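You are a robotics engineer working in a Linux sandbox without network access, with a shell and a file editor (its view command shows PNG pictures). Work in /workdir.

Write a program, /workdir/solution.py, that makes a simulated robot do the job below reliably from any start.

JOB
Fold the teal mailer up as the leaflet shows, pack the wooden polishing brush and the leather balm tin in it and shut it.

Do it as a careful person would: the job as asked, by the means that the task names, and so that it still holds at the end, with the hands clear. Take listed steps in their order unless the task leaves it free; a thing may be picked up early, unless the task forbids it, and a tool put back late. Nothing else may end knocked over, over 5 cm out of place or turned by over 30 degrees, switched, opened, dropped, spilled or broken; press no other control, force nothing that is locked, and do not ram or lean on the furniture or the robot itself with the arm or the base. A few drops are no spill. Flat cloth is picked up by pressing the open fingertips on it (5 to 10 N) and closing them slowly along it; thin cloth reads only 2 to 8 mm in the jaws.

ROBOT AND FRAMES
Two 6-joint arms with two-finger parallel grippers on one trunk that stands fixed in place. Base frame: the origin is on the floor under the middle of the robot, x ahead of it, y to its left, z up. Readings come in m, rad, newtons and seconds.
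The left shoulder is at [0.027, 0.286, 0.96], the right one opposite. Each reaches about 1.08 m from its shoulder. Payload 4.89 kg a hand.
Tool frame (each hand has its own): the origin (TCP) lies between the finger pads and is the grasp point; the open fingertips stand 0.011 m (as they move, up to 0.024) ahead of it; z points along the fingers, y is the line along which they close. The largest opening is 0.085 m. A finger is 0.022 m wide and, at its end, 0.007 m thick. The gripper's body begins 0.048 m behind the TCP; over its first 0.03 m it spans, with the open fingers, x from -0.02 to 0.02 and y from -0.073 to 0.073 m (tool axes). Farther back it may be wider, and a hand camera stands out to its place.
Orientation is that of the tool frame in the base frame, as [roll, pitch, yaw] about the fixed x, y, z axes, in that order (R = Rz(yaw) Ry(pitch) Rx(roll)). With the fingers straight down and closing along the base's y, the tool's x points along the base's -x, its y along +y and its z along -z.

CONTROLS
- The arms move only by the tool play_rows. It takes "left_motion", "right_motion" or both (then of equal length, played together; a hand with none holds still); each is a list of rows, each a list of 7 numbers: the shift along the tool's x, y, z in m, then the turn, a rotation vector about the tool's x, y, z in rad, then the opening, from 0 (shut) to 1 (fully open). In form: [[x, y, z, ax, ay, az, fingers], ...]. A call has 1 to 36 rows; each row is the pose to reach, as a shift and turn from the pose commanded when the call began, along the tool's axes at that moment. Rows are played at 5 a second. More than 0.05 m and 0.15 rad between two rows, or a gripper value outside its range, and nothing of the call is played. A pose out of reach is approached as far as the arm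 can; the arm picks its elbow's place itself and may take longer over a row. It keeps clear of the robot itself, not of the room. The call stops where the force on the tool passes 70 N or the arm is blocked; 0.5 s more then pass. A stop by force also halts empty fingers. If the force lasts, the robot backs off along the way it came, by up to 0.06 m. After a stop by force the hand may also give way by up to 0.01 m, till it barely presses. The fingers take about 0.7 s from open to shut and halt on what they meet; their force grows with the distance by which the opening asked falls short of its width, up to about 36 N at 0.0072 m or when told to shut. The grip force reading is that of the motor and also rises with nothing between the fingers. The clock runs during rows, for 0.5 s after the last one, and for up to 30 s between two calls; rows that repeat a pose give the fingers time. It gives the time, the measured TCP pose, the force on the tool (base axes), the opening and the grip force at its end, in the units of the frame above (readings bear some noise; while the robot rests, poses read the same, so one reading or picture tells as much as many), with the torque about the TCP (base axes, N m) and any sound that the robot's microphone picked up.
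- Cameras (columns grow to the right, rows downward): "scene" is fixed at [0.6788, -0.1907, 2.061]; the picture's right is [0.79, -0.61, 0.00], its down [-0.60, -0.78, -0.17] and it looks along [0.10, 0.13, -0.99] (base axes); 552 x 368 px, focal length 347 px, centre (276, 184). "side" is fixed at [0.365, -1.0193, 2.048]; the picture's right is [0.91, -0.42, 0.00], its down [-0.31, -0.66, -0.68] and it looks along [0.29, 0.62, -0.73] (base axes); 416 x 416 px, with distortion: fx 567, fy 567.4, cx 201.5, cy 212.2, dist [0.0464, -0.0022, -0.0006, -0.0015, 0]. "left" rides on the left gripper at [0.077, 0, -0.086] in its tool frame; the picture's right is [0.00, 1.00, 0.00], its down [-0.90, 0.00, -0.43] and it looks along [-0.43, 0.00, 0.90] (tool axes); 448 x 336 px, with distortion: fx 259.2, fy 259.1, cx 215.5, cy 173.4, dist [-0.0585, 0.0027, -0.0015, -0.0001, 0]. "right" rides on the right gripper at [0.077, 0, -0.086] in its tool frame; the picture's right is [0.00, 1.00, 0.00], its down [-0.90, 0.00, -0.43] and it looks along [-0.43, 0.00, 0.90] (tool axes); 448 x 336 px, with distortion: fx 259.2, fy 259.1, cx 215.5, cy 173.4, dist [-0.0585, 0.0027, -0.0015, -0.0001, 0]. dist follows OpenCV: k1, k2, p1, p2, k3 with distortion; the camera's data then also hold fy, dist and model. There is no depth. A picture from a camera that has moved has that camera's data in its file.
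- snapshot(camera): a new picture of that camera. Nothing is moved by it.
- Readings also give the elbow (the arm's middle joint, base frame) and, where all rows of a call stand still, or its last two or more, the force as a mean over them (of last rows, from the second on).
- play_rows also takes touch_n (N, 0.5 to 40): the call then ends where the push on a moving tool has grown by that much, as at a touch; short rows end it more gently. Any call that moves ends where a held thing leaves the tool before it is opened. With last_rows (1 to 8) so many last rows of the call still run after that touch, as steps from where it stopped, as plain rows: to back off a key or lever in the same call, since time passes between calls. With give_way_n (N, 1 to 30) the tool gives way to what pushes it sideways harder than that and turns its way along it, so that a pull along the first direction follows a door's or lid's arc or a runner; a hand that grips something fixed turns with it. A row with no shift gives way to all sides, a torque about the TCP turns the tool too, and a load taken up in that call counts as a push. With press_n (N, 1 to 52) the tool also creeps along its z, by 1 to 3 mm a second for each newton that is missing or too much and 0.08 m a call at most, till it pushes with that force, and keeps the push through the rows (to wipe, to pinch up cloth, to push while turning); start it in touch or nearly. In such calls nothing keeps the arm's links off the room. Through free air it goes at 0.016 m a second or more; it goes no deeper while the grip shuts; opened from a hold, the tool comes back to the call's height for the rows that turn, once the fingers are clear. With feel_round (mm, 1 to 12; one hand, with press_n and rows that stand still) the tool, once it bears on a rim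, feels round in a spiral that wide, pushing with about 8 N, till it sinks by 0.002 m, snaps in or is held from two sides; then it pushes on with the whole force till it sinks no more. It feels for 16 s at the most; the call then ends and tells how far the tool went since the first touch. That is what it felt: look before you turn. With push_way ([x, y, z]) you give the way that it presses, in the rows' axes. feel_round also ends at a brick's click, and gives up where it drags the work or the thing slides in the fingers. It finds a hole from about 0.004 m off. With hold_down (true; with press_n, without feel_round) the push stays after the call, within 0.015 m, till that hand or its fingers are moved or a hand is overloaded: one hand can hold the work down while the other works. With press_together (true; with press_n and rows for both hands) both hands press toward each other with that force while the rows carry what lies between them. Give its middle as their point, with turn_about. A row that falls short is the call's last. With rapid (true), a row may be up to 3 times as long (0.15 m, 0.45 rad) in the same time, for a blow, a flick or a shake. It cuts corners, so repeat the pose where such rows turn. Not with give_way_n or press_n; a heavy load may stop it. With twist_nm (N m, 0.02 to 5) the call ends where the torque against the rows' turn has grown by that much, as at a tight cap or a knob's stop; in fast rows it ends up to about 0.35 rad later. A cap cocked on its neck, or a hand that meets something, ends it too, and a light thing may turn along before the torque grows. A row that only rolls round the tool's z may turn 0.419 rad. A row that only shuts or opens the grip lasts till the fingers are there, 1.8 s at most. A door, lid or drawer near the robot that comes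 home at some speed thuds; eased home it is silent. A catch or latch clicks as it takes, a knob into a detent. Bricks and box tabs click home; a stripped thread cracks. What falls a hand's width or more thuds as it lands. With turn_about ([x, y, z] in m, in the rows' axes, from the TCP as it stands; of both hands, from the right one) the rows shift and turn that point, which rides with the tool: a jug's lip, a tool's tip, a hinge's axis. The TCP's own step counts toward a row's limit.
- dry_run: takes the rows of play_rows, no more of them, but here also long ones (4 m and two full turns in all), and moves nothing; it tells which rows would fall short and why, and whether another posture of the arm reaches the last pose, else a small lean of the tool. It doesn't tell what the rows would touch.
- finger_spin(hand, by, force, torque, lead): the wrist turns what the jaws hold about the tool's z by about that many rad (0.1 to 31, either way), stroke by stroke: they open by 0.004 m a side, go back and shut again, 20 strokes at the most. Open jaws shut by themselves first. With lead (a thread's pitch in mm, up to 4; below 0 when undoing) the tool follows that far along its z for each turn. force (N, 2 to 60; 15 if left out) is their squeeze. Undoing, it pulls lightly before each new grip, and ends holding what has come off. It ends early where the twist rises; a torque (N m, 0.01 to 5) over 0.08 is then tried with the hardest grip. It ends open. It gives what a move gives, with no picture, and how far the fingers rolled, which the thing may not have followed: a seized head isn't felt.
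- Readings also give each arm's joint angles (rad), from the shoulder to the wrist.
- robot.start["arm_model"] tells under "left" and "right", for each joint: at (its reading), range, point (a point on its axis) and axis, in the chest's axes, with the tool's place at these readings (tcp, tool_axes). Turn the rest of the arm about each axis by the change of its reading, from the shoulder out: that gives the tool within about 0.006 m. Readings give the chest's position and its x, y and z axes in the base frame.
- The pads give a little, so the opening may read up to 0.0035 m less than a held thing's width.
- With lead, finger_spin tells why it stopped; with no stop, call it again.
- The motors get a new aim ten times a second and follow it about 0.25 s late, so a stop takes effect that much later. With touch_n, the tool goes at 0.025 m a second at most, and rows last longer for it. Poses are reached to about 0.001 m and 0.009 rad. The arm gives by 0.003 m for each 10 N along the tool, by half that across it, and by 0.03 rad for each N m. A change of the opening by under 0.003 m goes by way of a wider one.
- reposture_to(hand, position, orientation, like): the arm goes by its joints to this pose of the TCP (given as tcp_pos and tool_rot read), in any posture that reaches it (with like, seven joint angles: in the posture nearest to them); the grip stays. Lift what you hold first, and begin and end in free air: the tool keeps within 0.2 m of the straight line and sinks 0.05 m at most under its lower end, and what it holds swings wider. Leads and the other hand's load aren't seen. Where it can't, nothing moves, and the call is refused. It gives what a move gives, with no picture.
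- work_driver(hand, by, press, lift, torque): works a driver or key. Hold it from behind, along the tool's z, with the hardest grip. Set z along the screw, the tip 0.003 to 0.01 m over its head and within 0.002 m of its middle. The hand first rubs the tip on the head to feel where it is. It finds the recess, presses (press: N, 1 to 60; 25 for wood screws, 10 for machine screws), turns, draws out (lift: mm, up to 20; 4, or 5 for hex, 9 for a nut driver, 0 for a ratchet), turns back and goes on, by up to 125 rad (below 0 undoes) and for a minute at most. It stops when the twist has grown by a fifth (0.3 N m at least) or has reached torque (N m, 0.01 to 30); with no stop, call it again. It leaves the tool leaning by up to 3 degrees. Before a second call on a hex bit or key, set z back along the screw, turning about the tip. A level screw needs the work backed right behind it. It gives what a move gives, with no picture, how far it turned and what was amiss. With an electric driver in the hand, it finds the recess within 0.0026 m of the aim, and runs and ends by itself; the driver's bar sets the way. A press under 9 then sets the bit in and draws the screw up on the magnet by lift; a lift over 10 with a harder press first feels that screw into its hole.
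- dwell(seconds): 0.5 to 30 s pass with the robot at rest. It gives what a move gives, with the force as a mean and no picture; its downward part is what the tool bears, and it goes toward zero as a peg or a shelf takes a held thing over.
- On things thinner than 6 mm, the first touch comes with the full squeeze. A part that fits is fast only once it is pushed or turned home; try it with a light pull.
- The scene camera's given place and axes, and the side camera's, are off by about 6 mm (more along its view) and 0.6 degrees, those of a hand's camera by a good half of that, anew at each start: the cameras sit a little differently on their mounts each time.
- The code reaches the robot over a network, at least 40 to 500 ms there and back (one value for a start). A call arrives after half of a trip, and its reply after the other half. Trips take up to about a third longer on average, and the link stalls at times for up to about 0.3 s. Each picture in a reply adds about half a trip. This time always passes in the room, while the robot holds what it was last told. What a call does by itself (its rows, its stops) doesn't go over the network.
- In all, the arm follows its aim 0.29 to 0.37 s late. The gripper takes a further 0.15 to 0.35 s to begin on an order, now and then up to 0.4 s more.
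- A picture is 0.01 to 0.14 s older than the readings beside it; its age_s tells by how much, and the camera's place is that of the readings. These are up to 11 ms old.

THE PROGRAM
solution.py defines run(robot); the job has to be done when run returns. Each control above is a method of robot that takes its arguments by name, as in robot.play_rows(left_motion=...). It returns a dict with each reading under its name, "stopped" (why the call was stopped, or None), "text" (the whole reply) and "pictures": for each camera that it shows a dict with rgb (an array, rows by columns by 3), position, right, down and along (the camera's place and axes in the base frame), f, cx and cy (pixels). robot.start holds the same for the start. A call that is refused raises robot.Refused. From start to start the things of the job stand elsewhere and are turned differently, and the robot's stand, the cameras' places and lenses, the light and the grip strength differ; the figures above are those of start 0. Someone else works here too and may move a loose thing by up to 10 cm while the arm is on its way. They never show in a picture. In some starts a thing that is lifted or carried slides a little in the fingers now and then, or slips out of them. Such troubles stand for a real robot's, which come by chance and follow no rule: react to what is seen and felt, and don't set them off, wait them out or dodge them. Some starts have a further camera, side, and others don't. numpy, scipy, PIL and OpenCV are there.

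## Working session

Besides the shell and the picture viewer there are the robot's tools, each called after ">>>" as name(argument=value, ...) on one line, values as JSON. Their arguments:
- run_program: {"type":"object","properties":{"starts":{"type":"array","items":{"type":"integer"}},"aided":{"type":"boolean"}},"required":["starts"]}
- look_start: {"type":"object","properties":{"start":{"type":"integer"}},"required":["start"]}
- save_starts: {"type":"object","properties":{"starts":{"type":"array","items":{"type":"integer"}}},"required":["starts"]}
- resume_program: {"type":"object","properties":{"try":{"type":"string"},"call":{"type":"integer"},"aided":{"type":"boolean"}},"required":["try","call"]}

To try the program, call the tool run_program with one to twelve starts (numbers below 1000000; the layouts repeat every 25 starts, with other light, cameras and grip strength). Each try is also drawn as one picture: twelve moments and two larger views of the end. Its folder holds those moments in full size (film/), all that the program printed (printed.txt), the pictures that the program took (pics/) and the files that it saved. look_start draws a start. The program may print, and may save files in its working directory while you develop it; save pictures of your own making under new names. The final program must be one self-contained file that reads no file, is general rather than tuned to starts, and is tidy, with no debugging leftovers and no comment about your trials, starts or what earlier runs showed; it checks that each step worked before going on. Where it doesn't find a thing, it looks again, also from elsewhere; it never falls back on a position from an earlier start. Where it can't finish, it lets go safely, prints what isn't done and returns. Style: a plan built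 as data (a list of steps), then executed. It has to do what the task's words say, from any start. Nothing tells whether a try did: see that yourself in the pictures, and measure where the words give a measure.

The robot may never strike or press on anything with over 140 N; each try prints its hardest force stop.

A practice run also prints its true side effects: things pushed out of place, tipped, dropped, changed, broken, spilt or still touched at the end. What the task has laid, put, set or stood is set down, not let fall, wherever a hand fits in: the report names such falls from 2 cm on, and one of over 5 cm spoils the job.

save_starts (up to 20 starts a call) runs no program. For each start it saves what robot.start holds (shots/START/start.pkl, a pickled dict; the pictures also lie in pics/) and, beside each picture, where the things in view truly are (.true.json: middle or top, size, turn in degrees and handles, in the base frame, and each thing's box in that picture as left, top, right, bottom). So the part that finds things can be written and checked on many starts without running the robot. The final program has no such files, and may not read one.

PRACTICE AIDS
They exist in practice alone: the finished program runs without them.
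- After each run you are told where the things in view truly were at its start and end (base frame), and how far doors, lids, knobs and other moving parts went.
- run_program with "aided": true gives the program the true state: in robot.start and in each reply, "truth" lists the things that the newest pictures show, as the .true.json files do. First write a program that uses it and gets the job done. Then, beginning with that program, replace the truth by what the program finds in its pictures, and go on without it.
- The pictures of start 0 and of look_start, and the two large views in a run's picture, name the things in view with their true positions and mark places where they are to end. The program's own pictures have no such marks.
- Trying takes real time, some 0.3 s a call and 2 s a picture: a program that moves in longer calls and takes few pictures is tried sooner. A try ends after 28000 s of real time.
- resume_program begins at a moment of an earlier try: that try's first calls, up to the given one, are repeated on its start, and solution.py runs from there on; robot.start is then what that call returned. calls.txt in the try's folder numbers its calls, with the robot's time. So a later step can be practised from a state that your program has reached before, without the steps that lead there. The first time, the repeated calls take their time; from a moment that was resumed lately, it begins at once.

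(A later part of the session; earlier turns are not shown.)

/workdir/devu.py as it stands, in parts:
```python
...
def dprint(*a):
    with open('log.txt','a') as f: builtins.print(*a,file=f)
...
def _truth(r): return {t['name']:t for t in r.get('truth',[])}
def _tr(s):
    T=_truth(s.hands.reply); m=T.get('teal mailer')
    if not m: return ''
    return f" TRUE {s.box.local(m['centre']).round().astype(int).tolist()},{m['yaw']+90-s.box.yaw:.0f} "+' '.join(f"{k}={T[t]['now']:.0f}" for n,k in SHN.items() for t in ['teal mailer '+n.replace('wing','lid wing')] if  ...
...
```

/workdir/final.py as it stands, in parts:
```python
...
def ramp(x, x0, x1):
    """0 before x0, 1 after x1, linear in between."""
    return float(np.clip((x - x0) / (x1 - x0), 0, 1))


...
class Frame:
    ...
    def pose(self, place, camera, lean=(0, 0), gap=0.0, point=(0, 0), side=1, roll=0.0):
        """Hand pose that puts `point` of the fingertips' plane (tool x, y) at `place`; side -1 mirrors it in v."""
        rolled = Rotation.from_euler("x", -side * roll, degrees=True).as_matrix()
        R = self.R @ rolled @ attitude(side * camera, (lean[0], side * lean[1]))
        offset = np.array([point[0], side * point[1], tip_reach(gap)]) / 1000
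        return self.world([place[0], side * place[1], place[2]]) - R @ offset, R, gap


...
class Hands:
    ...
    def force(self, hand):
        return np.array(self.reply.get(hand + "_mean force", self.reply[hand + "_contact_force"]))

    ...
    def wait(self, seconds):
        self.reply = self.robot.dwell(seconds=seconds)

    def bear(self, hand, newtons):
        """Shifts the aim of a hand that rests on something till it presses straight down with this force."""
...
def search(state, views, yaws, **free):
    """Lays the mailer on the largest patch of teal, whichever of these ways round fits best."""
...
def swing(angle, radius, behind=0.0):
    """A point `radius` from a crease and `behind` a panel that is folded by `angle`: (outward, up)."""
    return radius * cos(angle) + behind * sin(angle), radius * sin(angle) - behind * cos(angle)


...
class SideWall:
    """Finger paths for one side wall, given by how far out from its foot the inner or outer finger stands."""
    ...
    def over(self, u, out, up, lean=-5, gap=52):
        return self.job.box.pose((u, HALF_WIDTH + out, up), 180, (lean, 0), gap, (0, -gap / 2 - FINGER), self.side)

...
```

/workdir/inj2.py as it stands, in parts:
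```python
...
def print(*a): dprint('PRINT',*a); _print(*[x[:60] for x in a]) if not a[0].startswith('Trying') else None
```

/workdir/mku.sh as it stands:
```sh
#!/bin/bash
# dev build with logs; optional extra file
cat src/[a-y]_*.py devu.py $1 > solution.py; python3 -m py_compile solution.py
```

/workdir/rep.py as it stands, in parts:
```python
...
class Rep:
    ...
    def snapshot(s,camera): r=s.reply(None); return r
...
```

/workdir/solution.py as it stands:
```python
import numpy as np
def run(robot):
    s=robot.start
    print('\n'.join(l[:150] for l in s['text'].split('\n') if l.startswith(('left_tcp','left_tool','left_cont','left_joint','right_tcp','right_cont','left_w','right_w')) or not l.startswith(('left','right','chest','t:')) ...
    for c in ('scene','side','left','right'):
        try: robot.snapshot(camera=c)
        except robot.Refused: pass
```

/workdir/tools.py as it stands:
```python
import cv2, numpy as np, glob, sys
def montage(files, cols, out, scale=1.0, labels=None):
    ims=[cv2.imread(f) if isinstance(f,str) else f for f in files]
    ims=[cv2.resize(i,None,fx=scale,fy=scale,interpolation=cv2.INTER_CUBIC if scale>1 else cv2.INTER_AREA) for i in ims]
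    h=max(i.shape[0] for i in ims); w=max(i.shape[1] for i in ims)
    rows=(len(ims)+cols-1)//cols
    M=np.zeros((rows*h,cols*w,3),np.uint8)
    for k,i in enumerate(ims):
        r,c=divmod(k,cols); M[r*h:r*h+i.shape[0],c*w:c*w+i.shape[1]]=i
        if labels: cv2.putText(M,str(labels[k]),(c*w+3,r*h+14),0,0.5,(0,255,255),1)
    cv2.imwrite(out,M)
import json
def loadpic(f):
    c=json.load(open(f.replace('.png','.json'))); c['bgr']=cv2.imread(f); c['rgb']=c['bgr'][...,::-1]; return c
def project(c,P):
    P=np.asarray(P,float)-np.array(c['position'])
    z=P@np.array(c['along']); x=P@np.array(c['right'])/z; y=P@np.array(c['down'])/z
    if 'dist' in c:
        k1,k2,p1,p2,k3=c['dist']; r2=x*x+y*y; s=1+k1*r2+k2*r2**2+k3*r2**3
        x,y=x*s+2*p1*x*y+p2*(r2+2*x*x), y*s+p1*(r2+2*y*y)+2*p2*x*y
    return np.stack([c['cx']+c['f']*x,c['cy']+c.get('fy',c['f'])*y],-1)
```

```bash
cd /workdir && cat vt.py; ls runs/042_start139 runs/042_start139/film; ls runs/042_start139/pics | grep png | tr '\n' ' '; cat runs/042_start139/printed.txt; sed -n 80,112p runs/043_start139/calls.txt | tr '\n' ';'
```

```text
import pickle,glob,numpy as np,cv2,time,json
from rr import load
from tools import montage
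g=load(); globals().update({k:v for k,v in g.items() if not k.startswith('__')})
TN={n:'teal mailer '+n.replace('wing','lid wing') for n in MAILER.names}
def look(d,k,cams=('left','right')):
    L=pickle.load(open(f'{d}/look{k:02d}.pkl','rb'))
    return L,[View(c,p,(0 if L['tag']=='glance' else 85) if c in HANDS else None) for c,p in L['pictures'].items() if c in cams]
def tstate(T):
    m=T['teal mailer']; s=dict(x=m['centre'][0]*1000,y=m['centre'][1]*1000,z=820.,yaw=m['yaw']+90.)
    s.update({n:T[t]['now'] for n,t in TN.items() if t in T and n!='base'}); return s
def show(L,v,state,S=1.5):
    im=cv2.resize(L['pictures'][v.name]['rgb'][...,::-1].copy(),None,fx=S,fy=S,interpolation=cv2.INTER_CUBIC)
    fr=cv2.resize(v.free.astype(np.uint8),im.shape[1::-1],interpolation=0)==0; im[fr,2]=np.clip(im[fr,2].astype(int)+50,0,255)
    c,p,o=MAILER.contour(state,v); e=v.teal_edge(p,o,2)
    for q,x in zip(p,e): cv2.circle(im,tuple(np.round(((q+.5)*S-.5)*16).astype(int)),20,(0,0,255) if np.isnan(x) else (0,255,255),-1,cv2.LINE_AA,4)
    return im
from tools import loadpic
def pics(d,*names,gap=85):
    out=[]
    for n in names:
        c=loadpic(f'{d}/pics/{n}.png'); cam=n.split('_')[1]; out.append(View(cam,c,gap if cam in HANDS else None))
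    return out
runs/042_start139:
calls.txt
film
film.png
pics
printed.txt
solution.py

runs/042_start139/film:
00_0s.png
01_19s.png
02_45s.png
03_72s.png
04_101s.png
05_122s.png
06_157s.png
07_191s.png
08_247s.png
09_322s.png
10_381s.png
11_475s.png
000_left.png 000_right.png 000_scene.png 000_side.png 001_scene.png 003_left.png 004_right.png 007_left.png 008_right.png 010_left.png 011_right.png 012_scene.png 019_left.png 020_right.png 023_left.png 024_right.png 031_left.png 032_right.png 051_left.png 052_right.png 065_left.png 066_right.png 079_left.png 080_right.png 092_left.png 093_right.png 099_left.png 100_right.png 110_left.png 111_right.png 140_left.png 141_right.png 167_left.png 168_right.png 174_left.png 175_right.png 192_left.png 193_right.png 204_left.png 205_right.png 216_left.png 217_right.png 228_left.png 229_right.png 240_left.png 241_right.png Trying to lock the left side wall: the left outer wall stands at 51 degrees; the left wall top stands at 22 degrees; the left inner wall stands at 12 degrees.
Trying to lock the right side wall: the right outer wall stands at 49 degrees; the right wall top stands at 35 degrees; the right inner wall stands at 34 degrees.
Trying to lock the right side wall: the inner wall caught on the way down; the right outer wall stands at 50 degrees; the right wall top stands at 32 degrees; the right inner wall stands at 37 degrees.
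Trying to lock the right side wall: the inner wall caught on the way down; the right outer wall stands at 50 degrees; the right wall top stands at 31 degrees; the right inner wall stands at 39 degrees.
Trying to lock the right side wall: the inner wall caught on the way down; the right outer wall stands at 49 degrees; the right wall top stands at 30 degrees; the right inner wall stands at 40 degrees.
Trying to lock the right side wall: the inner wall caught on the way down; the right outer wall stands at 50 degrees; the right wall top stands at 29 degrees; the right inner wall stands at 42 degrees.
Not done: lock the right side wall, fold the left wing in, fold the right wing in, crease the tuck flap, pack the polishing brush, pack the balm tin, shut the lid.
80 166.7 s play_rows;81 168.2 s play_rows;82 172.4 s play_rows;83 176.1 s dwell;84 179.4 s play_rows;85 181.1 s play_rows;86 183.4 s play_rows;87 183.6 s snapshot;88 183.9 s snapshot;89 189.2 s play_rows;90 194.8 s play_rows;91 196.3 s play_rows;92 198.3 s play_rows;93 201.3 s play_rows;94 204.6 s play_rows;95 207.9 s play_rows;96 209.7 s play_rows;97 212.6 s play_rows;98 214.2 s play_rows;99 216.7 s play_rows;100 218.9 s play_rows;101 219.1 s snapshot;102 219.4 s snapshot;103 228.0 s play_rows;104 229.4 s play_rows;105 233.7 s play_rows;106 236.5 s play_rows;107 239.7 s play_rows;108 241.5 s play_rows;109 244.3 s play_rows;110 246.0 s play_rows;111 247.6 s play_rows;112 249.9 s play_rows;
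```

View /workdir/runs/042_start139/film.png

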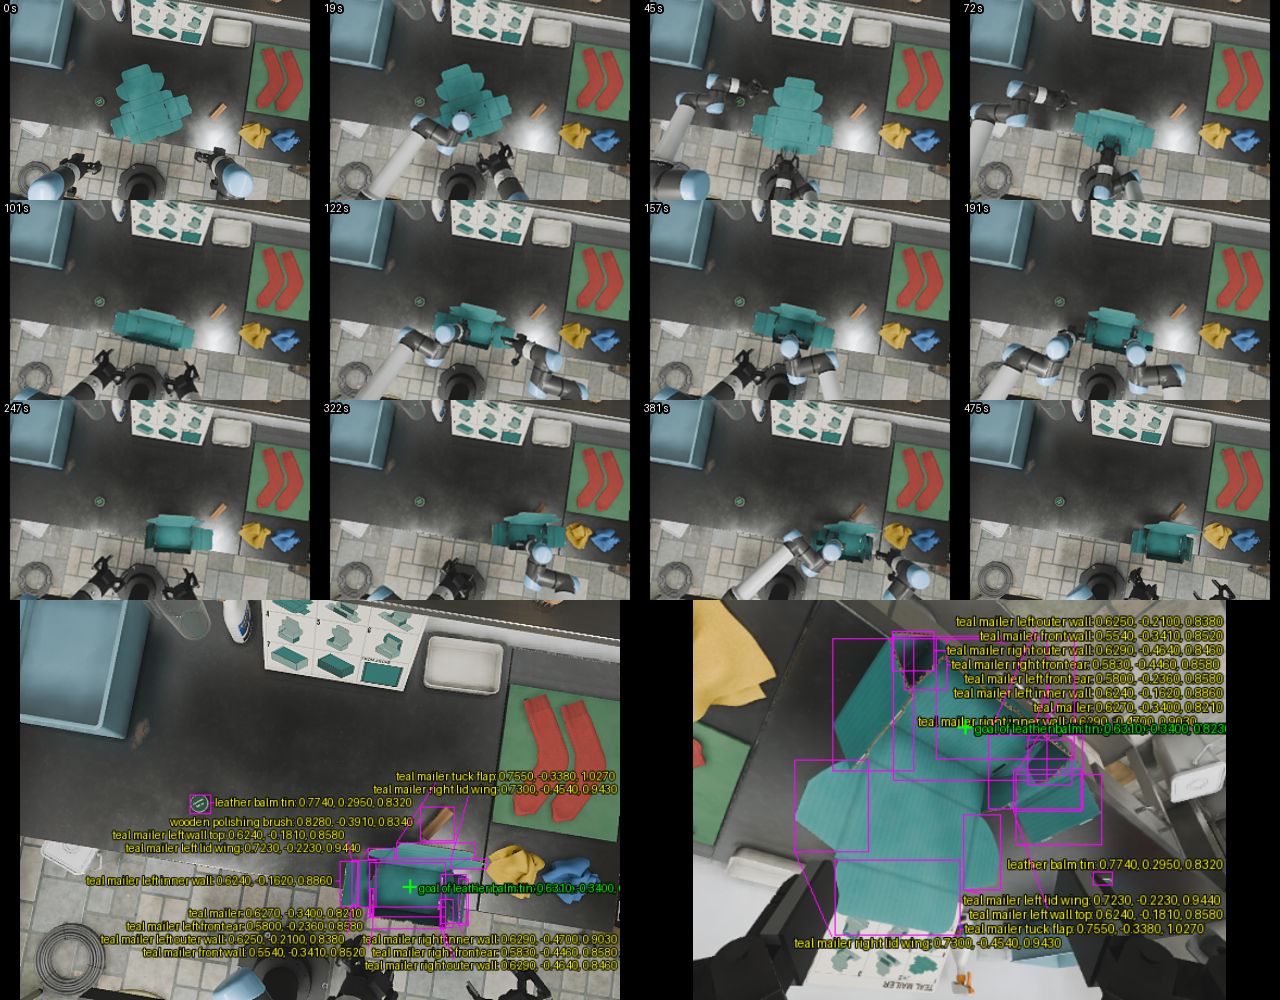

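```bash
cd /workdir && head -3 runs/042_start139/calls.txt; grep snapshot runs/042_start139/calls.txt | tr '\n' ';'; echo; tail -3 runs/042_start139/calls.txt; ls runs/042_start139/pics | head -20; cat runs/042_start139/pics/110_left.json | head -c 600
```

```text
1 0.1 s snapshot
2 3.6 s play_rows
3 3.8 s snapshot
1 0.1 s snapshot;3 3.8 s snapshot;4 4.1 s snapshot;6 8.4 s snapshot;7 8.7 s snapshot;9 12.0 s snapshot;10 12.3 s snapshot;11 13.1 s snapshot;17 23.9 s snapshot;18 24.2 s snapshot;20 27.5 s snapshot;21 27.7 s snapshot;27 39.4 s snapshot;28 39.7 s snapshot;42 75.9 s snapshot;43 76.2 s snapshot;52 101.4 s snapshot;53 101.7 s snapshot;63 126.1 s snapshot;64 126.4 s snapshot;73 151.0 s snapshot;74 151.3 s snapshot;79 163.5 s snapshot;80 163.8 s snapshot;88 185.5 s snapshot;89 185.9 s snapshot;113 246.7 s snapshot;114 247.0 s snapshot;137 315.5 s snapshot;138 315.8 s snapshot;143 329.3 s snapshot;144 329.6 s snapshot;159 374.4 s snapshot;160 374.6 s snapshot;170 399.9 s snapshot;171 400.2 s snapshot;181 424.6 s snapshot;182 424.9 s snapshot;192 449.9 s snapshot;193 450.1 s snapshot;203 474.7 s snapshot;204 475.0 s snapshot;
202 474.6 s play_rows
203 474.7 s snapshot
204 475.0 s snapshot
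000_left.json
000_left.png
000_right.json
000_right.png
000_scene.json
000_scene.png
000_side.json
000_side.png
001_scene.json
001_scene.png
003_left.json
003_left.png
004_right.json
004_right.png
007_left.json
007_left.png
008_right.json
008_right.png
010_left.json
010_left.png
{"position": [0.4334, 0.1519, 1.1437], "right": [0.6425, 0.7663, 0.0055], "down": [0.4316, -0.3679, 0.8236], "along": [0.6332, -0.5267, -0.5671], "f": 259.2, "cx": 215.5, "cy": 173.4, "fy": 259.1, "dist": [-0.0585, 0.0027, -0.0015, -0.0001, 0], "model": "radial", "age_s": 0.125}
```

```bash
cd /workdir && python3 -c "
import cv2,numpy as np
d='runs/042_start139/'
a=[cv2.imread(d+'pics/%s.png'%n) for n in ('110_left','111_right','140_left','141_right')]
f=cv2.imread(d+'film/07_191s.png'); print(f.shape)
top=np.hstack(a[:2]); bot=np.hstack(a[2:])
f=cv2.resize(f,(896,int(f.shape[0]*896/f.shape[1])))
cv2.imwrite('v/a.png',np.vstack([top,bot,f]))
"
```

```text
(400, 640, 3)
```

View /workdir/v/a.png

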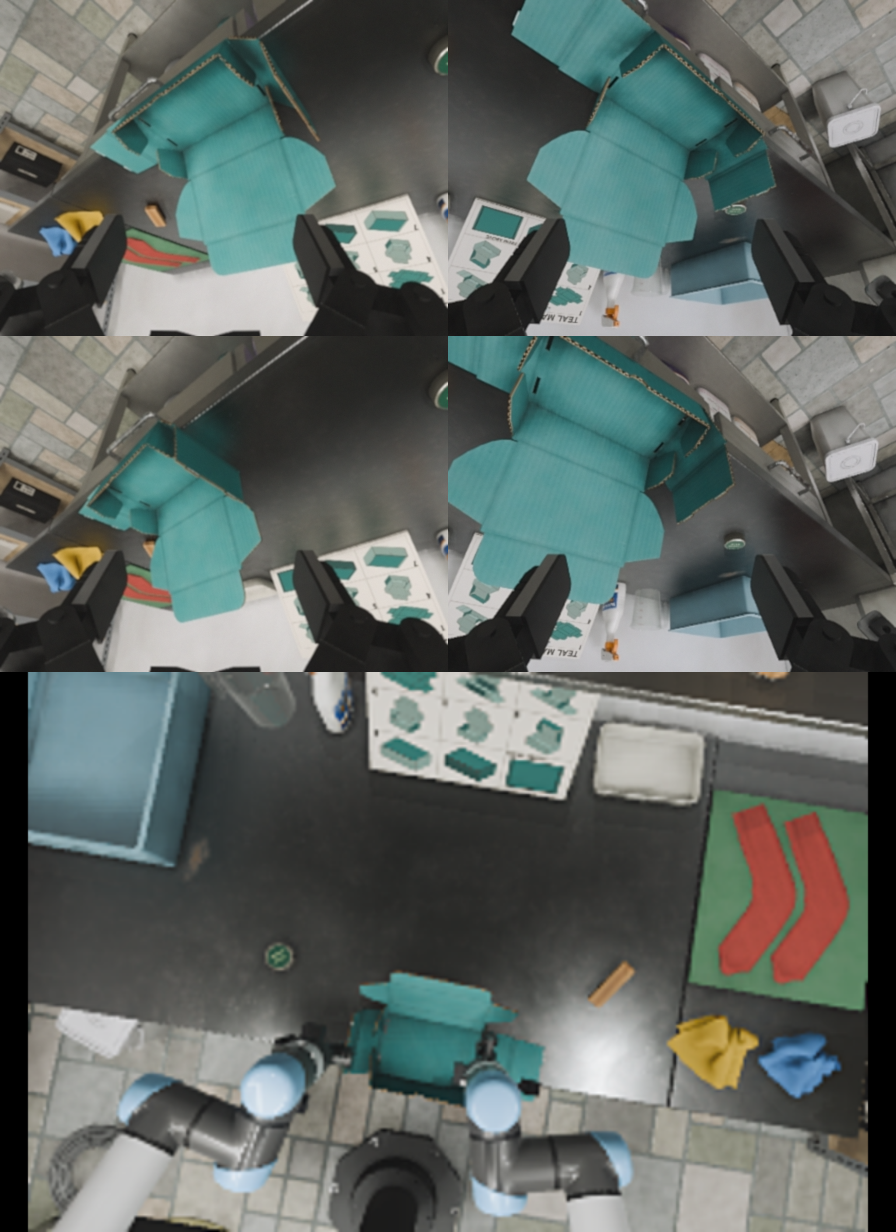

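```bash
cd /workdir && cat devu.py; cat mkfinal.py; ls runs/043_start139; grep -n "on ears" -A8 runs/043_start139/log.txt | cut -c1-260 | head -30
```

```text
import builtins, pickle
def dprint(*a):
    with open('log.txt','a') as f: builtins.print(*a,file=f)
SHN={n:(''.join(w[0] for w in n.split()) if n[:4] in('left','righ') else n[0].upper()) for n in MAILER.names[1:]}
def _truth(r): return {t['name']:t for t in r.get('truth',[])}
def _tr(s):
    T=_truth(s.hands.reply); m=T.get('teal mailer')
    if not m: return ''
    return f" TRUE {s.box.local(m['centre']).round().astype(int).tolist()},{m['yaw']+90-s.box.yaw:.0f} "+' '.join(f"{k}={T[t]['now']:.0f}" for n,k in SHN.items() for t in ['teal mailer '+n.replace('wing','lid wing')] if t in T and abs(T[t]['now'])>1.5)
def _log(s,tag):
    r=s.hands.reply
    dprint(f"{tag} t={r.get('t',0):.0f}",'L',s.hands.force('left').round().astype(int).tolist(),'R',s.hands.force('right').round().astype(int).tolist(),*[h[0]+str(d.round().astype(int).tolist()) for h in HANDS for d in [(s.hands.measured(h)[0]-s.hands.aim[h][0])*1000] if abs(d).max()>1.5],f"w {s.hands.width('left'):.0f} {s.hands.width('right'):.0f}",*[l[:110] for l in r['text'].split('\n') if 'heard' in l],_tr(s))
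def _look(s,st,res):
    s.n=getattr(s,'n',0)+1
    dprint(f"== look{s.n} t={s.hands.reply['t']:.0f} {st['x']:.0f},{st['y']:.0f},{st['yaw']:.1f} a={agreement(st,s.sights):.2f}",' '.join(f'{k}={st[n]:.0f}' for n,k in SHN.items() if abs(st[n])>3),_tr(s))
    pickle.dump(dict(before=s.state,state=st,result=res),open(f'state{s.n:02d}.pkl','wb'))
Job.log=_log; Job.log_look=_look
Job.log_item=lambda s,it,f,b: dprint('   ',it.name,b,(f.origin*1000).round(1),round(f.yaw,1))
import glob,re,ast
HEAD='''"""Folds the teal mailer up, packs the polishing brush and the balm tin in it and shuts it.

PLAN, at the end of the file, lists the steps. Before a step the mailer is slid to where that step needs it; after it a
model of the folded sheet is fitted to the hand cameras' pictures, and the step is repeated if its result does not show.
"""
'''
src=''.join(open(f).read() for f in sorted(glob.glob('src/[a-y]_*.py')))
out=HEAD+''.join(l for l in src.splitlines(True) if not re.search(r'\b(job|self)\.log(_\w+)?\(|dprint\(',l))
tree=ast.parse(out)
open('solution.py','w').write(out); open('final.py','w').write(out)
# lint
loads=[n.id for n in ast.walk(tree) if isinstance(n,ast.Name) and isinstance(n.ctx,ast.Load)]+[n.attr for n in ast.walk(tree) if isinstance(n,ast.Attribute) and isinstance(n.ctx,ast.Load)]
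for n in ast.walk(tree):
    if isinstance(n,(ast.FunctionDef,ast.ClassDef)) and n.name not in loads and n.name not in('run','__init__'): print('unused def',n.name)
    if isinstance(n,ast.Attribute) and isinstance(n.ctx,ast.Store) and n.attr not in loads: print('unused attr',n.attr)
    if isinstance(n,ast.FunctionDef):
        L={m.id for m in ast.walk(n) if isinstance(m,ast.Name) and isinstance(m.ctx,ast.Load)}
        S={m.id for m in ast.walk(n) if isinstance(m,ast.Name) and isinstance(m.ctx,ast.Store)}|{a.arg for a in n.args.args}
        for u in S-L:
            if not u.startswith('_') and u!='self': print('unused local',n.name,u)
for n in tree.body:
    if isinstance(n,ast.Assign):
        for m in ast.walk(n.targets[0]):
            if isinstance(m,ast.Name) and m.id not in loads: print('unused global',m.id)
print(len(out.splitlines()),'lines; longest',max(map(len,out.splitlines())), sum(len(l)>130 for l in out.splitlines()),'over 130')
calls.txt
film
film.png
log.txt
pics
printed.txt
solution.py
state01.pkl
state02.pkl
state03.pkl
state04.pkl
state05.pkl
state06.pkl
state07.pkl
state08.pkl
state09.pkl
state10.pkl
state11.pkl
state12.pkl
state13.pkl
state14.pkl
state15.pkl
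state16.pkl
state17.pkl
36:on ears t=195 L [0, 0, 0] R [0, 0, 6] w 52 39  TRUE [-1, -1, 2],-0 lfe=85 lbe=87 lw=8 low=50 lwt=21 liw=14 rfe=78 rbe=77
37-held t=196 L [0, 0, 0] R [0, 0, 8] r[0, 0, 3] w 52 40  TRUE [-1, -1, 2],-0 lfe=86 lbe=87 lw=8 low=50 lwt=21 liw=14 rfe=78 rbe=77
38-flat t=198 L [0, 1, 3] R [0, 0, 8] r[0, -1, 3] w 53 40  TRUE [-1, -1, 1],-0 F=89 lfe=90 lbe=90 lw=6 low=90 lwt=59 liw=28 rfe=78 rbe=76
39-down t=201 L [-1, 0, 2] R [-1, 0, 7] r[0, -1, 2] w 52 40  TRUE [2, 0, 1],-1 B=90 lfe=90 lbe=90 lw=6 low=88 lwt=98 liw=34 rfe=76 rbe=76
40-pinch t=205 L [0, -1, 1] R [0, 0, 6] r[0, -1, 2] w 21 40  TRUE [2, 4, 4],-0 B=91 lfe=90 lbe=90 lw=6 low=89 lwt=86 liw=80 rfe=70 rbe=70
41-rocked t=208 L [0, 1, -1] R [0, -1, 6] r[0, -1, 2] w 9 41  TRUE [0, -3, 2],1 B=91 lfe=90 lbe=90 lw=6 low=90 lwt=70 liw=110 rfe=78 rbe=77
42-shut t=210 L [0, -3, 11] R [0, 0, 6] l[0, -2, 6] r[0, -1, 2] w 9 40 heard: click, click  TRUE [1, -3, 1],1 B=91 lfe=90 lbe=90 lw=6 low=90 lwt=87 liw=93 rfe=78 rbe=77
43-pressed t=213 L [0, -1, 39] R [0, 0, 5] l[-1, -2, 18] r[-1, -1, 2] w 22 40  TRUE [1, -3, 1],1 B=91 lfe=90 lbe=90 lw=6 low=90 lwt=95 liw=86 rfe=77 rbe=76
44-rel t=214 L [0, 0, 1] R [0, -1, 6] r[0, -1, 2] w 36 40  TRUE [1, -3, 1],1 L=-2 lfe=90 lbe=90 lw=6 low=90 lwt=94 liw=85 rfe=77 rbe=76
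```

```bash
cd /workdir && for r in 042 047 048; do echo $r; wc -l runs/${r}_start139/calls.txt; sed -n 86,100p runs/${r}_start139/calls.txt | tr '\n' ';'; echo; done; head -5 runs/047_start139/calls.txt; ls runs/048_start139/film; grep -n "look1[0-9]\|look9\|look8" runs/043_start139/log.txt | cut -c1-250 | head -4
```

```text
042
204 runs/042_start139/calls.txt
86 182.2 s play_rows;87 185.3 s play_rows;88 185.5 s snapshot;89 185.9 s snapshot;90 190.5 s play_rows;91 195.1 s play_rows;92 196.5 s play_rows;93 199.2 s play_rows;94 202.1 s play_rows;95 205.9 s play_rows;96 208.1 s play_rows;97 220.8 s play_rows;98 222.2 s play_rows;99 223.6 s play_rows;100 225.0 s play_rows;
047
99 runs/047_start139/calls.txt
86 180.8 s play_rows;87 183.1 s play_rows;88 183.3 s snapshot;89 183.6 s snapshot;90 188.4 s play_rows;91 197.8 s play_rows;92 199.3 s play_rows;93 201.3 s play_rows;94 204.1 s play_rows;95 207.9 s play_rows;96 208.0 s snapshot;97 208.3 s snapshot;98 208.5 s snapshot;99 208.8 s snapshot;
048
101 runs/048_start139/calls.txt
86 182.2 s play_rows;87 185.3 s play_rows;88 185.5 s snapshot;89 185.9 s snapshot;90 190.5 s play_rows;91 195.1 s play_rows;92 196.5 s play_rows;93 199.2 s play_rows;94 202.1 s play_rows;95 207.9 s play_rows;96 209.6 s play_rows;97 212.7 s play_rows;98 212.9 s snapshot;99 213.1 s snapshot;100 213.4 s snapshot;
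1 0.1 s snapshot
2 3.6 s play_rows
3 3.8 s snapshot
4 4.1 s snapshot
5 8.3 s play_rows
00_204s.png
01_204s.png
02_204s.png
03_213s.png
04_213s.png
05_213s.png
06_213s.png
07_213s.png
08_213s.png
09_214s.png
10_214s.png
11_214s.png
35:== look8 t=183 628,-41,-0.6 a=0.83 F=72 B=72 lfe=78 lbe=82 low=51 lwt=21 liw=13 rfe=79 rbe=83  TRUE [1, -2, 1],-1 F=73 lfe=80 lbe=77 lw=8 low=51 lwt=21 liw=14 rfe=80 rbe=78
45:== look9 t=219 634,-46,2.2 a=0.88 F=88 B=90 lfe=90 lbe=90 low=90 lwt=93 liw=87 rfe=78 rbe=83  TRUE [5, -5, 1],3 F=90 lfe=90 lbe=90 lw=6 low=90 lwt=94 liw=85 rfe=77 rbe=77
54:== look10 t=250 641,-44,3.8 a=0.90 F=85 B=86 lfe=90 lbe=90 low=90 lwt=93 liw=87 rfe=90 rbe=90 row=90 rwt=93 riw=87  TRUE [6, 1, 1],1 lfe=90 lw=6 low=90 lwt=93 liw=86 rfe=90 row=90 rwt=94 riw=86
55:== look11 t=262 673,-42,0.8 a=0.91 F=85 B=86 lfe=90 lbe=90 low=90 lwt=93 liw=87 rfe=90 rbe=90 row=91 rwt=93 riw=87  TRUE [2, 1, 1],-0 lfe=90 lw=6 low=90 lwt=93 liw=86 rfe=90 row=90 rwt=94 riw=86
```

```bash
cd /workdir && cat > rs.py <<'EOF'

def resumed(robot):
    job=Job(robot); T=_truth(robot.start); m=T['teal mailer']
    job.state.update(x=m['centre'][0]*1000,y=m['centre'][1]*1000,z=820.,yaw=m['yaw']+90.)
    job.state.update({n:T[t]['now'] for n in MAILER.names[1:] for t in ['teal mailer '+n.replace('wing','lid wing')] if t in T})
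    for h in HANDS:
        p,R,g=job.hands.aim[h]; f=job.hands.force(h)
        job.hands.aim[h]=(p-(f/STIFFNESS/1000 if np.linalg.norm(f)>2.5 else 0),R,g)
    return job
def flog(job,tag):
    job.hands.wait(0.6); F=job.hands.force
    dprint(tag,'L',F('left').round(1),'R',F('right').round(1),_tr(job))
EOF
cat rs.py > p1.py; cat >> p1.py <<'EOF'
def run(robot):
    job=resumed(robot); hands=job.hands; wall=SideWall(job,'left')
    flog(job,'start')
    for name,path in (('new',[(30,103),(0,110),(-15,110),(-28,106),(-42,94),(-48,82),(-49,70)]),('old',[(25,93),(0,95),(-10,95),(-20,95),(-34,90),(-44,80),(-49,70)])):
        for o,w in path:
            hands.one('left',[wall.over(-8,o,w)]); flog(job,f'{name} {o},{w}')
        hands.one('left',[wall.over(-8, -34, 90), wall.over(-8, -8, 98), wall.over(-8, 25, 95), wall.over(-8, 55, 92)]); flog(job,'back')
    for n in (14,18,22,26,30):
        hands.bear('right',n); flog(job,f'bear {n}')
EOF
./mku.sh p1.py
```

```text
(no output)
```

>>> resume_program(try="042_start139", call=92, aided=true)

```text
start 139: the program ran to its end; ended at 262 s after 48 calls; force stops 0; side effects: care box right front ear is still touched; care box right back ear is still touched; picture: runs/049_start139/film.png
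truly, at the start (base frame, m): teal mailer middle [0.735, -0.012, 0.821], turned -62.0 degrees; wooden polishing brush middle [0.828, -0.391, 0.834], turned -126.0 degrees; teal mailer inside top [0.739, -0.011, 0.823], turned -62.0 degrees; leather balm tin middle [0.774, 0.295, 0.832], turned -51.0 degrees; teal mailer left inner wall middle [0.638, 0.167, 0.821], turned to 0.0 degrees (shut 90.0, open 0.0); teal mailer right front ear middle [0.714, -0.17, 0.821], turned to -0.0 degrees (shut 90.0, open 0.0); teal mailer left wall top middle [0.655, 0.137, 0.821], turned to 0.0 degrees (shut 90.0, open 0.0); teal mailer left front ear middle [0.591, 0.056, 0.821], turned to -0.0 degrees (shut 90.0, open 0.0); teal mailer left outer wall middle [0.671, 0.106, 0.821], turned to 0.0 degrees (shut 90.0, open 0.0); teal mailer right inner wall middle [0.833, -0.192, 0.821], turned to 0.0 degrees (shut 90.0, open 0.0); teal mailer right wall top middle [0.816, -0.162, 0.821], turned to 0.0 degrees (shut 90.0, open 0.0); teal mailer front wall middle [0.652, -0.058, 0.821], turned to 0.0 degrees (shut 90.0, open 0.0); teal mailer right outer wall middle [0.8, -0.131, 0.821], turned to 0.0 degrees (shut 90.0, open 0.0); teal mailer left back ear middle [0.757, 0.146, 0.821], turned to 0.0 degrees (shut 90.0, open 0.0); yellow polishing cloth middle [0.741, -0.625, 0.842]; teal mailer right back ear middle [0.88, -0.081, 0.821], turned to 0.0 degrees (shut 90.0, open 0.0)
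truly, at the end (base frame, m): teal mailer middle [0.629, -0.042, 0.822], turned -92.0 degrees; wooden polishing brush middle [0.828, -0.391, 0.834], turned -126.0 degrees; teal mailer inside top [0.633, -0.042, 0.824], turned -92.0 degrees; leather balm tin middle [0.774, 0.295, 0.832], turned -51.0 degrees; teal mailer right back ear middle [0.665, -0.151, 0.855], turned to 75.9 degrees (shut 90.0, open 0.0); teal mailer right front ear middle [0.584, -0.146, 0.855], turned to 78.0 degrees (shut 90.0, open 0.0); teal mailer left inner wall middle [0.635, 0.102, 0.907], turned to 10.3 degrees (shut 90.0, open 0.0); teal mailer right outer wall middle [0.623, -0.177, 0.822], turned to 0.8 degrees (shut 90.0, open 0.0); teal mailer left wall top middle [0.635, 0.104, 0.873], turned to 35.8 degrees (shut 90.0, open 0.0); teal mailer right wall top middle [0.622, -0.211, 0.822], turned to 0.0 degrees (shut 90.0, open 0.0); teal mailer left outer wall middle [0.634, 0.083, 0.846], turned to 47.8 degrees (shut 90.0, open 0.0); teal mailer right inner wall middle [0.62, -0.246, 0.822], turned to -0.0 degrees (shut 90.0, open 0.0); teal mailer left lid wing middle [0.716, 0.069, 0.948], turned to 5.0 degrees (shut 90.0, open 0.0); teal mailer right lid wing middle [0.708, -0.162, 0.946], turned to -1.1 degrees (shut 90.0, open 0.0); teal mailer left front ear middle [0.594, 0.063, 0.856], turned to 82.5 degrees (shut 90.0, open 0.0); teal mailer left back ear middle [0.674, 0.061, 0.857], turned to 79.3 degrees (shut 90.0, open 0.0)
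truly, parts that move: teal mailer left inner wall turns from 90 (shut) to 0 (open) degrees: 0 at the start, 0 to 23.7 on the way, 10.3 at the end; teal mailer right front ear turns from 90 (shut) to 0 (open) degrees: -0 at the start, -4.1 to 156.5 on the way, 78 at the end; teal mailer left wall top turns from 90 (shut) to 0 (open) degrees: 0 at the start, 0 to 67.9 on the way, 35.8 at the end; teal mailer left front ear turns from 90 (shut) to 0 (open) degrees: -0 at the start, -4.1 to 160 on the way, 82.5 at the end; teal mailer left outer wall turns from 90 (shut) to 0 (open) degrees: 0 at the start, 0 to 94.8 on the way, 47.8 at the end; teal mailer right inner wall turns from 90 (shut) to 0 (open) degrees: 0 at the start, 0 to 0 on the way, -0 at the end; teal mailer right wall top turns from 90 (shut) to 0 (open) degrees: 0 at the start, 0 to 0.1 on the way, 0 at the end; teal mailer front wall turns from 90 (shut) to 0 (open) degrees: 0 at the start, -4.6 to 136.7 on the way, 92.1 at the end
```

```bash
cd /workdir && cat runs/049_start139/log.txt
```

```text
start L [-0.1 -0.1 -0.1] R [-0.8  0.7 10.9]  TRUE [0, 0, 2],0 B=89 lfe=88 lw=7 low=50 lwt=23 liw=10 rfe=80 rbe=76
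new 30,103 L [ 0.1  0.1 -0.1] R [-0.4 -0.1  9.8]  TRUE [0, 0, 2],0 lfe=89 lbe=88 lw=7 low=65 lwt=23 liw=10 rfe=79 rbe=76
new 0,110 L [ 0.1  0.7 -0.1] R [-0.8 -0.7  9.6]  TRUE [0, 0, 2],0 lfe=89 lbe=89 lw=7 low=77 lwt=25 liw=11 rfe=80 rbe=76
new -15,110 L [ 0.1  0.8 -0.2] R [-0.5 -0.5  9.4]  TRUE [0, 0, 2],0 lfe=89 lbe=89 lw=7 low=83 lwt=26 liw=12 rfe=80 rbe=76
new -28,106 L [0.5 0.3 0.5] R [-0.6 -0.2  9.5]  TRUE [0, 0, 2],0 lfe=90 lbe=89 lw=7 low=88 lwt=30 liw=13 rfe=80 rbe=76
new -42,94 L [-0.2  1.4  1.1] R [-0.6 -0.5  9.6]  TRUE [0, 0, 2],0 L=-3 lfe=90 lbe=90 lw=7 low=90 lwt=40 liw=18 rfe=80 rbe=76
new -48,82 L [ 0.7 -0.1  1.4] R [-0.8  0.3  9.5]  TRUE [0, 0, 1],0 L=-3 lfe=90 lbe=90 lw=7 low=90 lwt=52 liw=22 rfe=80 rbe=76
new -49,70 L [ 1.  -0.5  2. ] R [-0.9 -0.   9.4]  TRUE [0, 0, 1],0 F=92 lfe=90 lbe=90 lw=7 low=89 lwt=68 liw=22 rfe=80 rbe=76
back L [ 0.  -0.   0.1] R [-0.6 -0.2  9.2]  TRUE [0, 0, 2],0 lfe=90 lbe=87 lw=7 low=51 lwt=34 liw=10 rfe=79 rbe=76
old 25,93 L [-0.1  0.2  0.3] R [-0.6 -0.4  9.1]  TRUE [0, 0, 2],0 lfe=90 lbe=88 lw=7 low=61 lwt=37 liw=11 rfe=79 rbe=76
old 0,95 L [ 0.2  0.4 -0.2] R [-0.3 -0.5  9.1]  TRUE [0, 0, 2],0 lfe=90 lbe=88 lw=7 low=74 lwt=39 liw=11 rfe=79 rbe=76
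old -10,95 L [0.  0.2 0.6] R [-0.6 -0.2  9. ]  TRUE [0, 0, 1],0 lfe=90 lbe=89 lw=7 low=78 lwt=40 liw=11 rfe=79 rbe=76
old -20,95 L [ 0.1  0.6 -0. ] R [-0.6 -0.3  9. ]  TRUE [0, 0, 2],0 lfe=90 lbe=89 lw=7 low=84 lwt=40 liw=11 rfe=79 rbe=76
old -34,90 L [0.4 0.3 0.6] R [-0.4  0.   8.8]  TRUE [0, 0, 1],0 lfe=90 lbe=90 lw=7 low=90 lwt=45 liw=12 rfe=79 rbe=76
old -44,80 L [-0.2  1.1  0.7] R [-0.8 -0.1  9.1]  TRUE [0, 0, 1],0 L=-3 lfe=90 lbe=90 lw=7 low=90 lwt=58 liw=16 rfe=79 rbe=76
old -49,70 L [0.5 1.  2. ] R [-0.6 -0.3  8.7]  TRUE [0, 0, 1],1 F=92 lfe=90 lbe=90 lw=7 low=90 lwt=67 liw=23 rfe=79 rbe=76
back L [ 0.1 -0.1  0.1] R [-0.8 -0.6  9. ]  TRUE [0, 0, 1],0 lfe=90 lbe=87 lw=7 low=51 lwt=36 liw=10 rfe=79 rbe=76
bear 14 L [ 0.   0.1 -0.1] R [-1.2  1.  13. ]  TRUE [0, 0, 2],1 lfe=88 lbe=87 lw=7 low=50 lwt=36 liw=10 rfe=79 rbe=76
bear 18 L [ 0.1 -0.   0.1] R [-1.4 -0.6 15.8]  TRUE [0, 0, 2],0 lfe=88 lbe=88 lw=7 low=50 lwt=36 liw=10 rfe=79 rbe=76
bear 22 L [-0.1 -0.   0.3] R [-1.2  0.6 10.9]  TRUE [0, 0, 2],0 lfe=88 lbe=88 lw=5 low=50 lwt=36 liw=10 rfe=79 rbe=76
bear 26 L [-0.2 -0.1  0.1] R [-1.  -1.1 22.5]  TRUE [0, 0, 2],1 lfe=82 lbe=79 lw=5 low=48 lwt=36 liw=10 rfe=78 rbe=76
bear 30 L [-0.   0.   0.3] R [-2.5 -1.9 31. ]  TRUE [0, 0, 2],1 lfe=82 lbe=79 lw=5 low=48 lwt=36 liw=10 rfe=78 rbe=76
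```

```bash
cd /workdir && python3 - <<'EOF'
import glob,re
for f in sorted(glob.glob('runs/0[2-4]*/log.txt')):
    L=open(f).read().split('\n')
    for i,l in enumerate(L):
        if l.startswith('on ears'):
            blk=[]
            for m in L[i:i+14]:
                blk.append(m)
                if m.startswith('=='): break
            offs=[re.search(r'TRUE \[(-?\d+), (-?\d+)',m) for m in blk]
            big=any(o and abs(int(o[2]))>20 for o in offs)
            low=[re.search(r'R \[(-?\d+), (-?\d+), (-?\d+)',m) for m in blk if m.startswith(('flat','down'))]
            lost=any(o and int(o[3])<3 for o in low)
            if big or lost:
                print(f); print('\n'.join(m[:190] for m in [L[i-1]]+blk[:5]))
EOF
```

```text
runs/039_start114/log.txt
== look11 t=234 627,-43,-0.4 a=0.80 F=71 B=71 lfe=79 lbe=81 low=53 lwt=19 liw=12 rfe=79 rbe=79  TRUE [0, -2, 1],-1 F=72 lfe=79 lbe=77 lw=8 low=52 lwt=22 liw=11 rfe=78 rbe=76
on ears t=242 L [0, 0, 0] R [0, 0, 5] r[0, 0, 2] w 52 40  TRUE [-1, 0, 2],-1 lfe=86 lbe=87 lw=8 low=52 lwt=22 liw=11 rfe=78 rbe=76
held t=244 L [0, 0, 0] R [0, -1, 9] r[0, 0, 4] w 52 40  TRUE [-1, 0, 1],-1 lfe=86 lbe=87 lw=8 low=52 lwt=22 liw=11 rfe=79 rbe=77
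flat t=246 L [1, 2, 3] R [0, 1, 0] w 52 40  TRUE [1, -46, 1],0 F=80 B=78 lfe=92 lbe=93 lw=7 low=91 lwt=30 liw=13 rfe=79 rbe=76
   STOP stopped in row 3 (left hand): the force on the tool changed by as much as was asked; the commanded pose now lies on the row's line, as far along as the tool got [-1.  1.  4.] [ 0.  0
INJECT lock the left side wall call 5 row 4/6 t=247 L [-1, 1, 4] R [0, 0, 0] l[0, 0, 2] w 52 40  TRUE [5, -57, 1],1 F=80 B=77 lfe=89 lbe=89 lw=7 low=87 lwt=25 liw=11 rfe=78 rbe=76
```

```bash
cd /workdir && sed -n 28,34p runs/043_start139/log.txt | cut -c1-200; sed -n 46,53p runs/043_start139/log.txt | cut -c1-200; for s in runs/039_start11[2-9]; do grep -m1 "^flat" $s/log.txt | cut -c1-170; done; ls runs | tail -12 | tr '\n' ' '
```

```text
rel t=138 L [-1, -1, 0] R [-5, -1, 32] r[1, 0, 14] w 0 0  TRUE [0, -1, 1],-0 F=74 B=72 lfe=80 lw=8 rfe=80 rbe=78
ear t=143 L [0, 0, 0] R [-6, 0, 31] r[1, 0, 14] w 0 0  TRUE [0, -1, 1],-0 F=74 B=75 lfe=80 lbe=150 lw=8 rfe=80 rbe=78
rel t=145 L [0, 0, 0] R [-4, -1, 31] l[0, -1, -2] r[1, 0, 14] w 0 0  TRUE [0, -1, 1],-0 F=74 B=73 lfe=80 lbe=78 lw=8 rfe=80 rbe=78
== look6 t=149 662,-40,-5.5 a=0.89 F=73 B=74 lfe=80 lbe=80 rfe=79 rbe=78  TRUE [0, -1, 1],-0 F=74 lfe=80 lbe=78 lw=8 rfe=80 rbe=78
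== look7 t=162 626,-40,0.4 a=0.87 F=73 B=72 lfe=79 lbe=82 rfe=79 rbe=82  TRUE [0, 0, 1],-0 F=74 lfe=80 lbe=77 lw=8 rfe=80 rbe=78
held t=168 L [0, 0, 0] R [-3, 0, 29] r[2, -2, 14] w 0 0  TRUE [-1, 0, 1],-0 F=74 B=72 lfe=80 rfe=80 rbe=78
flat t=172 L [-2, 0, 5] R [2, 1, 30] l[-1, 0, 3] r[4, -1, 14] w 55 0  TRUE [4, 0, 1],-2 F=73 B=71 lfe=109 lbe=108 lw=8 low=96 lwt=41 liw=28 rfe=80 rbe=78
   ears [77, 83]
held t=229 L [-4, 0, 29] R [0, 0, 0] l[1, 0, 13] w 0 0  TRUE [2, 2, 1],-1 F=90 B=90 lfe=90 lbe=90 lw=6 low=90 lwt=94 liw=85
flat t=234 L [3, -1, 28] R [-1, -2, 2] l[3, 0, 13] r[-2, 1, 0] w 0 54  TRUE [7, 1, 1],1 F=86 B=86 lfe=90 lbe=90 low=90 lwt=93 liw=86 rfe=90 rbe=90 row=90 rwt=69 riw=12
down t=236 L [2, -1, 27] R [-2, 0, 2] l[3, 0, 13] w 0 52  TRUE [7, 1, 1],1 F=86 B=86 lfe=90 lbe=90 low=90 lwt=93 liw=86 rfe=90 rbe=90 row=89 rwt=98 riw=35
pinch t=240 L [2, 0, 28] R [-1, -2, -1] l[3, 0, 13] w 0 10  TRUE [7, 1, 1],1 F=86 B=86 lfe=90 lbe=90 low=90 lwt=93 liw=86 rfe=90 rbe=90 row=90 rwt=71 riw=109
shut t=242 L [2, -1, 28] R [-3, 1, 12] l[3, 0, 13] r[0, 1, 5] w 0 10 heard: click, click  TRUE [7, 1, 1],1 F=86 B=86 lfe=90 lbe=90 low=90 lwt=93 liw=86 rfe=90 rbe=90 row=90 rwt=92 riw=88
pressed t=244 L [4, -1, 26] R [-3, 0, 39] l[3, 0, 13] r[-1, 1, 17] w 0 22  TRUE [7, 1, 1],1 F=86 B=86 lfe=90 lbe=90 low=90 lwt=93 liw=86 rfe=90 rbe=90 row=90 rwt=95 riw=86
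rel t=246 L [2, -1, 28] R [0, -1, 0] l[3, 0, 13] w 0 36  TRUE [7, 1, 1],1 F=86 B=86 lfe=90 lbe=90 low=90 lwt=93 liw=86 rbe=90 row=90 rwt=94 riw=86
flat t=224 L [-1, 0, 3] R [5, 2, 31] l[0, 0, 3] r[4, 1, 14] w 55 0  TRUE [4, 1, 1],-3 F=72 B=70 lfe=109 lbe=110 lw=8 low=96 lwt=42 liw=25 rfe=78 rbe=76
flat t=254 L [-1, 0, 4] R [0, 1, 31] l[0, -1, 4] r[1, -1, 13] w 55 0  TRUE [3, 0, 1],-2 F=73 B=70 lfe=114 lbe=109 lw=7 low=96 lwt=38 liw=31 rfe=82 rbe=78
flat t=227 L [-1, -1, 5] R [2, 2, 30] l[-1, -2, 2] r[1, -1, 14] w 55 0  TRUE [5, -1, 1],-3 F=73 B=71 lfe=110 lbe=109 lw=8 low=96 lwt=44 liw=24 rfe=79 rbe=77
flat t=277 L [-2, -1, 4] R [5, 2, 29] l[-2, -1, 4] r[2, 1, 14] w 54 0  TRUE [4, 1, 1],-3 F=74 B=70 lfe=111 lbe=108 lw=8 low=96 lwt=40 liw=28 rfe=83 rbe=79
flat t=241 L [-2, 0, 5] R [0, 2, 30] l[0, -2, 3] r[4, 2, 13] w 55 0  TRUE [3, 1, 1],-2 F=74 B=71 lfe=113 lbe=108 lw=8 low=96 lwt=43 liw=23 rfe=81 rbe=79
flat t=207 L [-2, -2, 5] R [3, 3, 31] l[-2, 0, 3] r[2, -1, 15] w 53 0  TRUE [5, 0, 1],-3 F=73 B=70 lfe=113 lbe=110 lw=7 low=96 lwt=41 liw=29 rfe=80 rbe=77
042_start142 042_start143 042_start144 042_start145 043_start136 043_start139 044_start136 045_start136 046_start136 047_start139 048_start139 049_start139 
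```

```bash
cd /workdir && ls runs/049_start139/film runs/049_start139/pics | tr '\n' ' '; python3 -c "
import cv2
f=cv2.imread('runs/049_start139/film.png'); print(f.shape); cv2.imwrite('v/a.png',f[600:])"
```

```text
runs/049_start139/film: 00_0s.png 01_24s.png 02_44s.png 03_57s.png 04_80s.png 05_100s.png 06_118s.png 07_143s.png 08_177s.png 09_199s.png 10_235s.png 11_262s.png (1000, 1280, 3)ls: cannot access 'runs/049_start139/pics': No such file or directory
```

View /workdir/v/a.png

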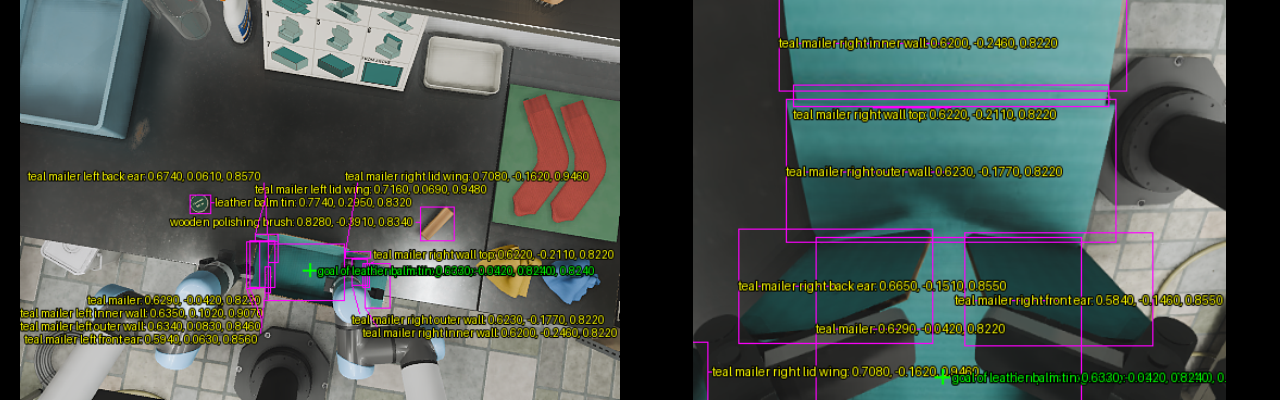

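```bash
cd /workdir && cat rs.py > p1.py; cat >> p1.py <<'EOF'
def trial(job,along,v0,v1,du,dv,lean=0):
    hands=job.hands; hand='right'
    T=_truth(job.robot.snapshot(camera='scene')); m=T['teal mailer']
    job.state.update(x=m['centre'][0]*1000,y=m['centre'][1]*1000,yaw=m['yaw']+90.)
    def at(tilt, depth=0.0):
        out, up = swing(tilt, 57, -along)
        return job.box.pose((du, EAR_CREASE + dv + v0+(v1-v0)*ramp(tilt,73,88), CARD / 2 + up - depth), 90, (0, 0),
                            min(JAWS, 2 * (HALF_DEPTH + out) - FINGER), side=SIDE[hand])
    hands.one(hand,[at(71, -50), at(71, -8)])
    hands.one(hand, [at(71, -2), at(71, 2)] + [at(t, 3) for t in (73, 76, 79, 82, 85, 88, 91, 91)])
    dprint('--',along,v0,v1,du,dv); flog(job,'on'); out=[]
    for d in (5,7,9,11,13):
        hands.one(hand,[at(91,d)]*3); f=hands.force(hand); out.append(round(f[2],1))
    dprint(out,_tr(job))
    hands.one(hand,[at(91), at(80, -4), at(71, -8), at(71, -60)])
def run(robot):
    job=resumed(robot)
    for a in ((39,6,6,0,0),(39,6,6,3,0),(39,6,6,-3,0),(39,6,6,0,-5),(35,9,2,0,0),(35,9,2,3,0),(35,9,2,-3,0),(31,9,2,0,0),(31,9,2,3,0)):
        trial(job,*a)
EOF
./mku.sh p1.py
```

```text
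(no output)
```

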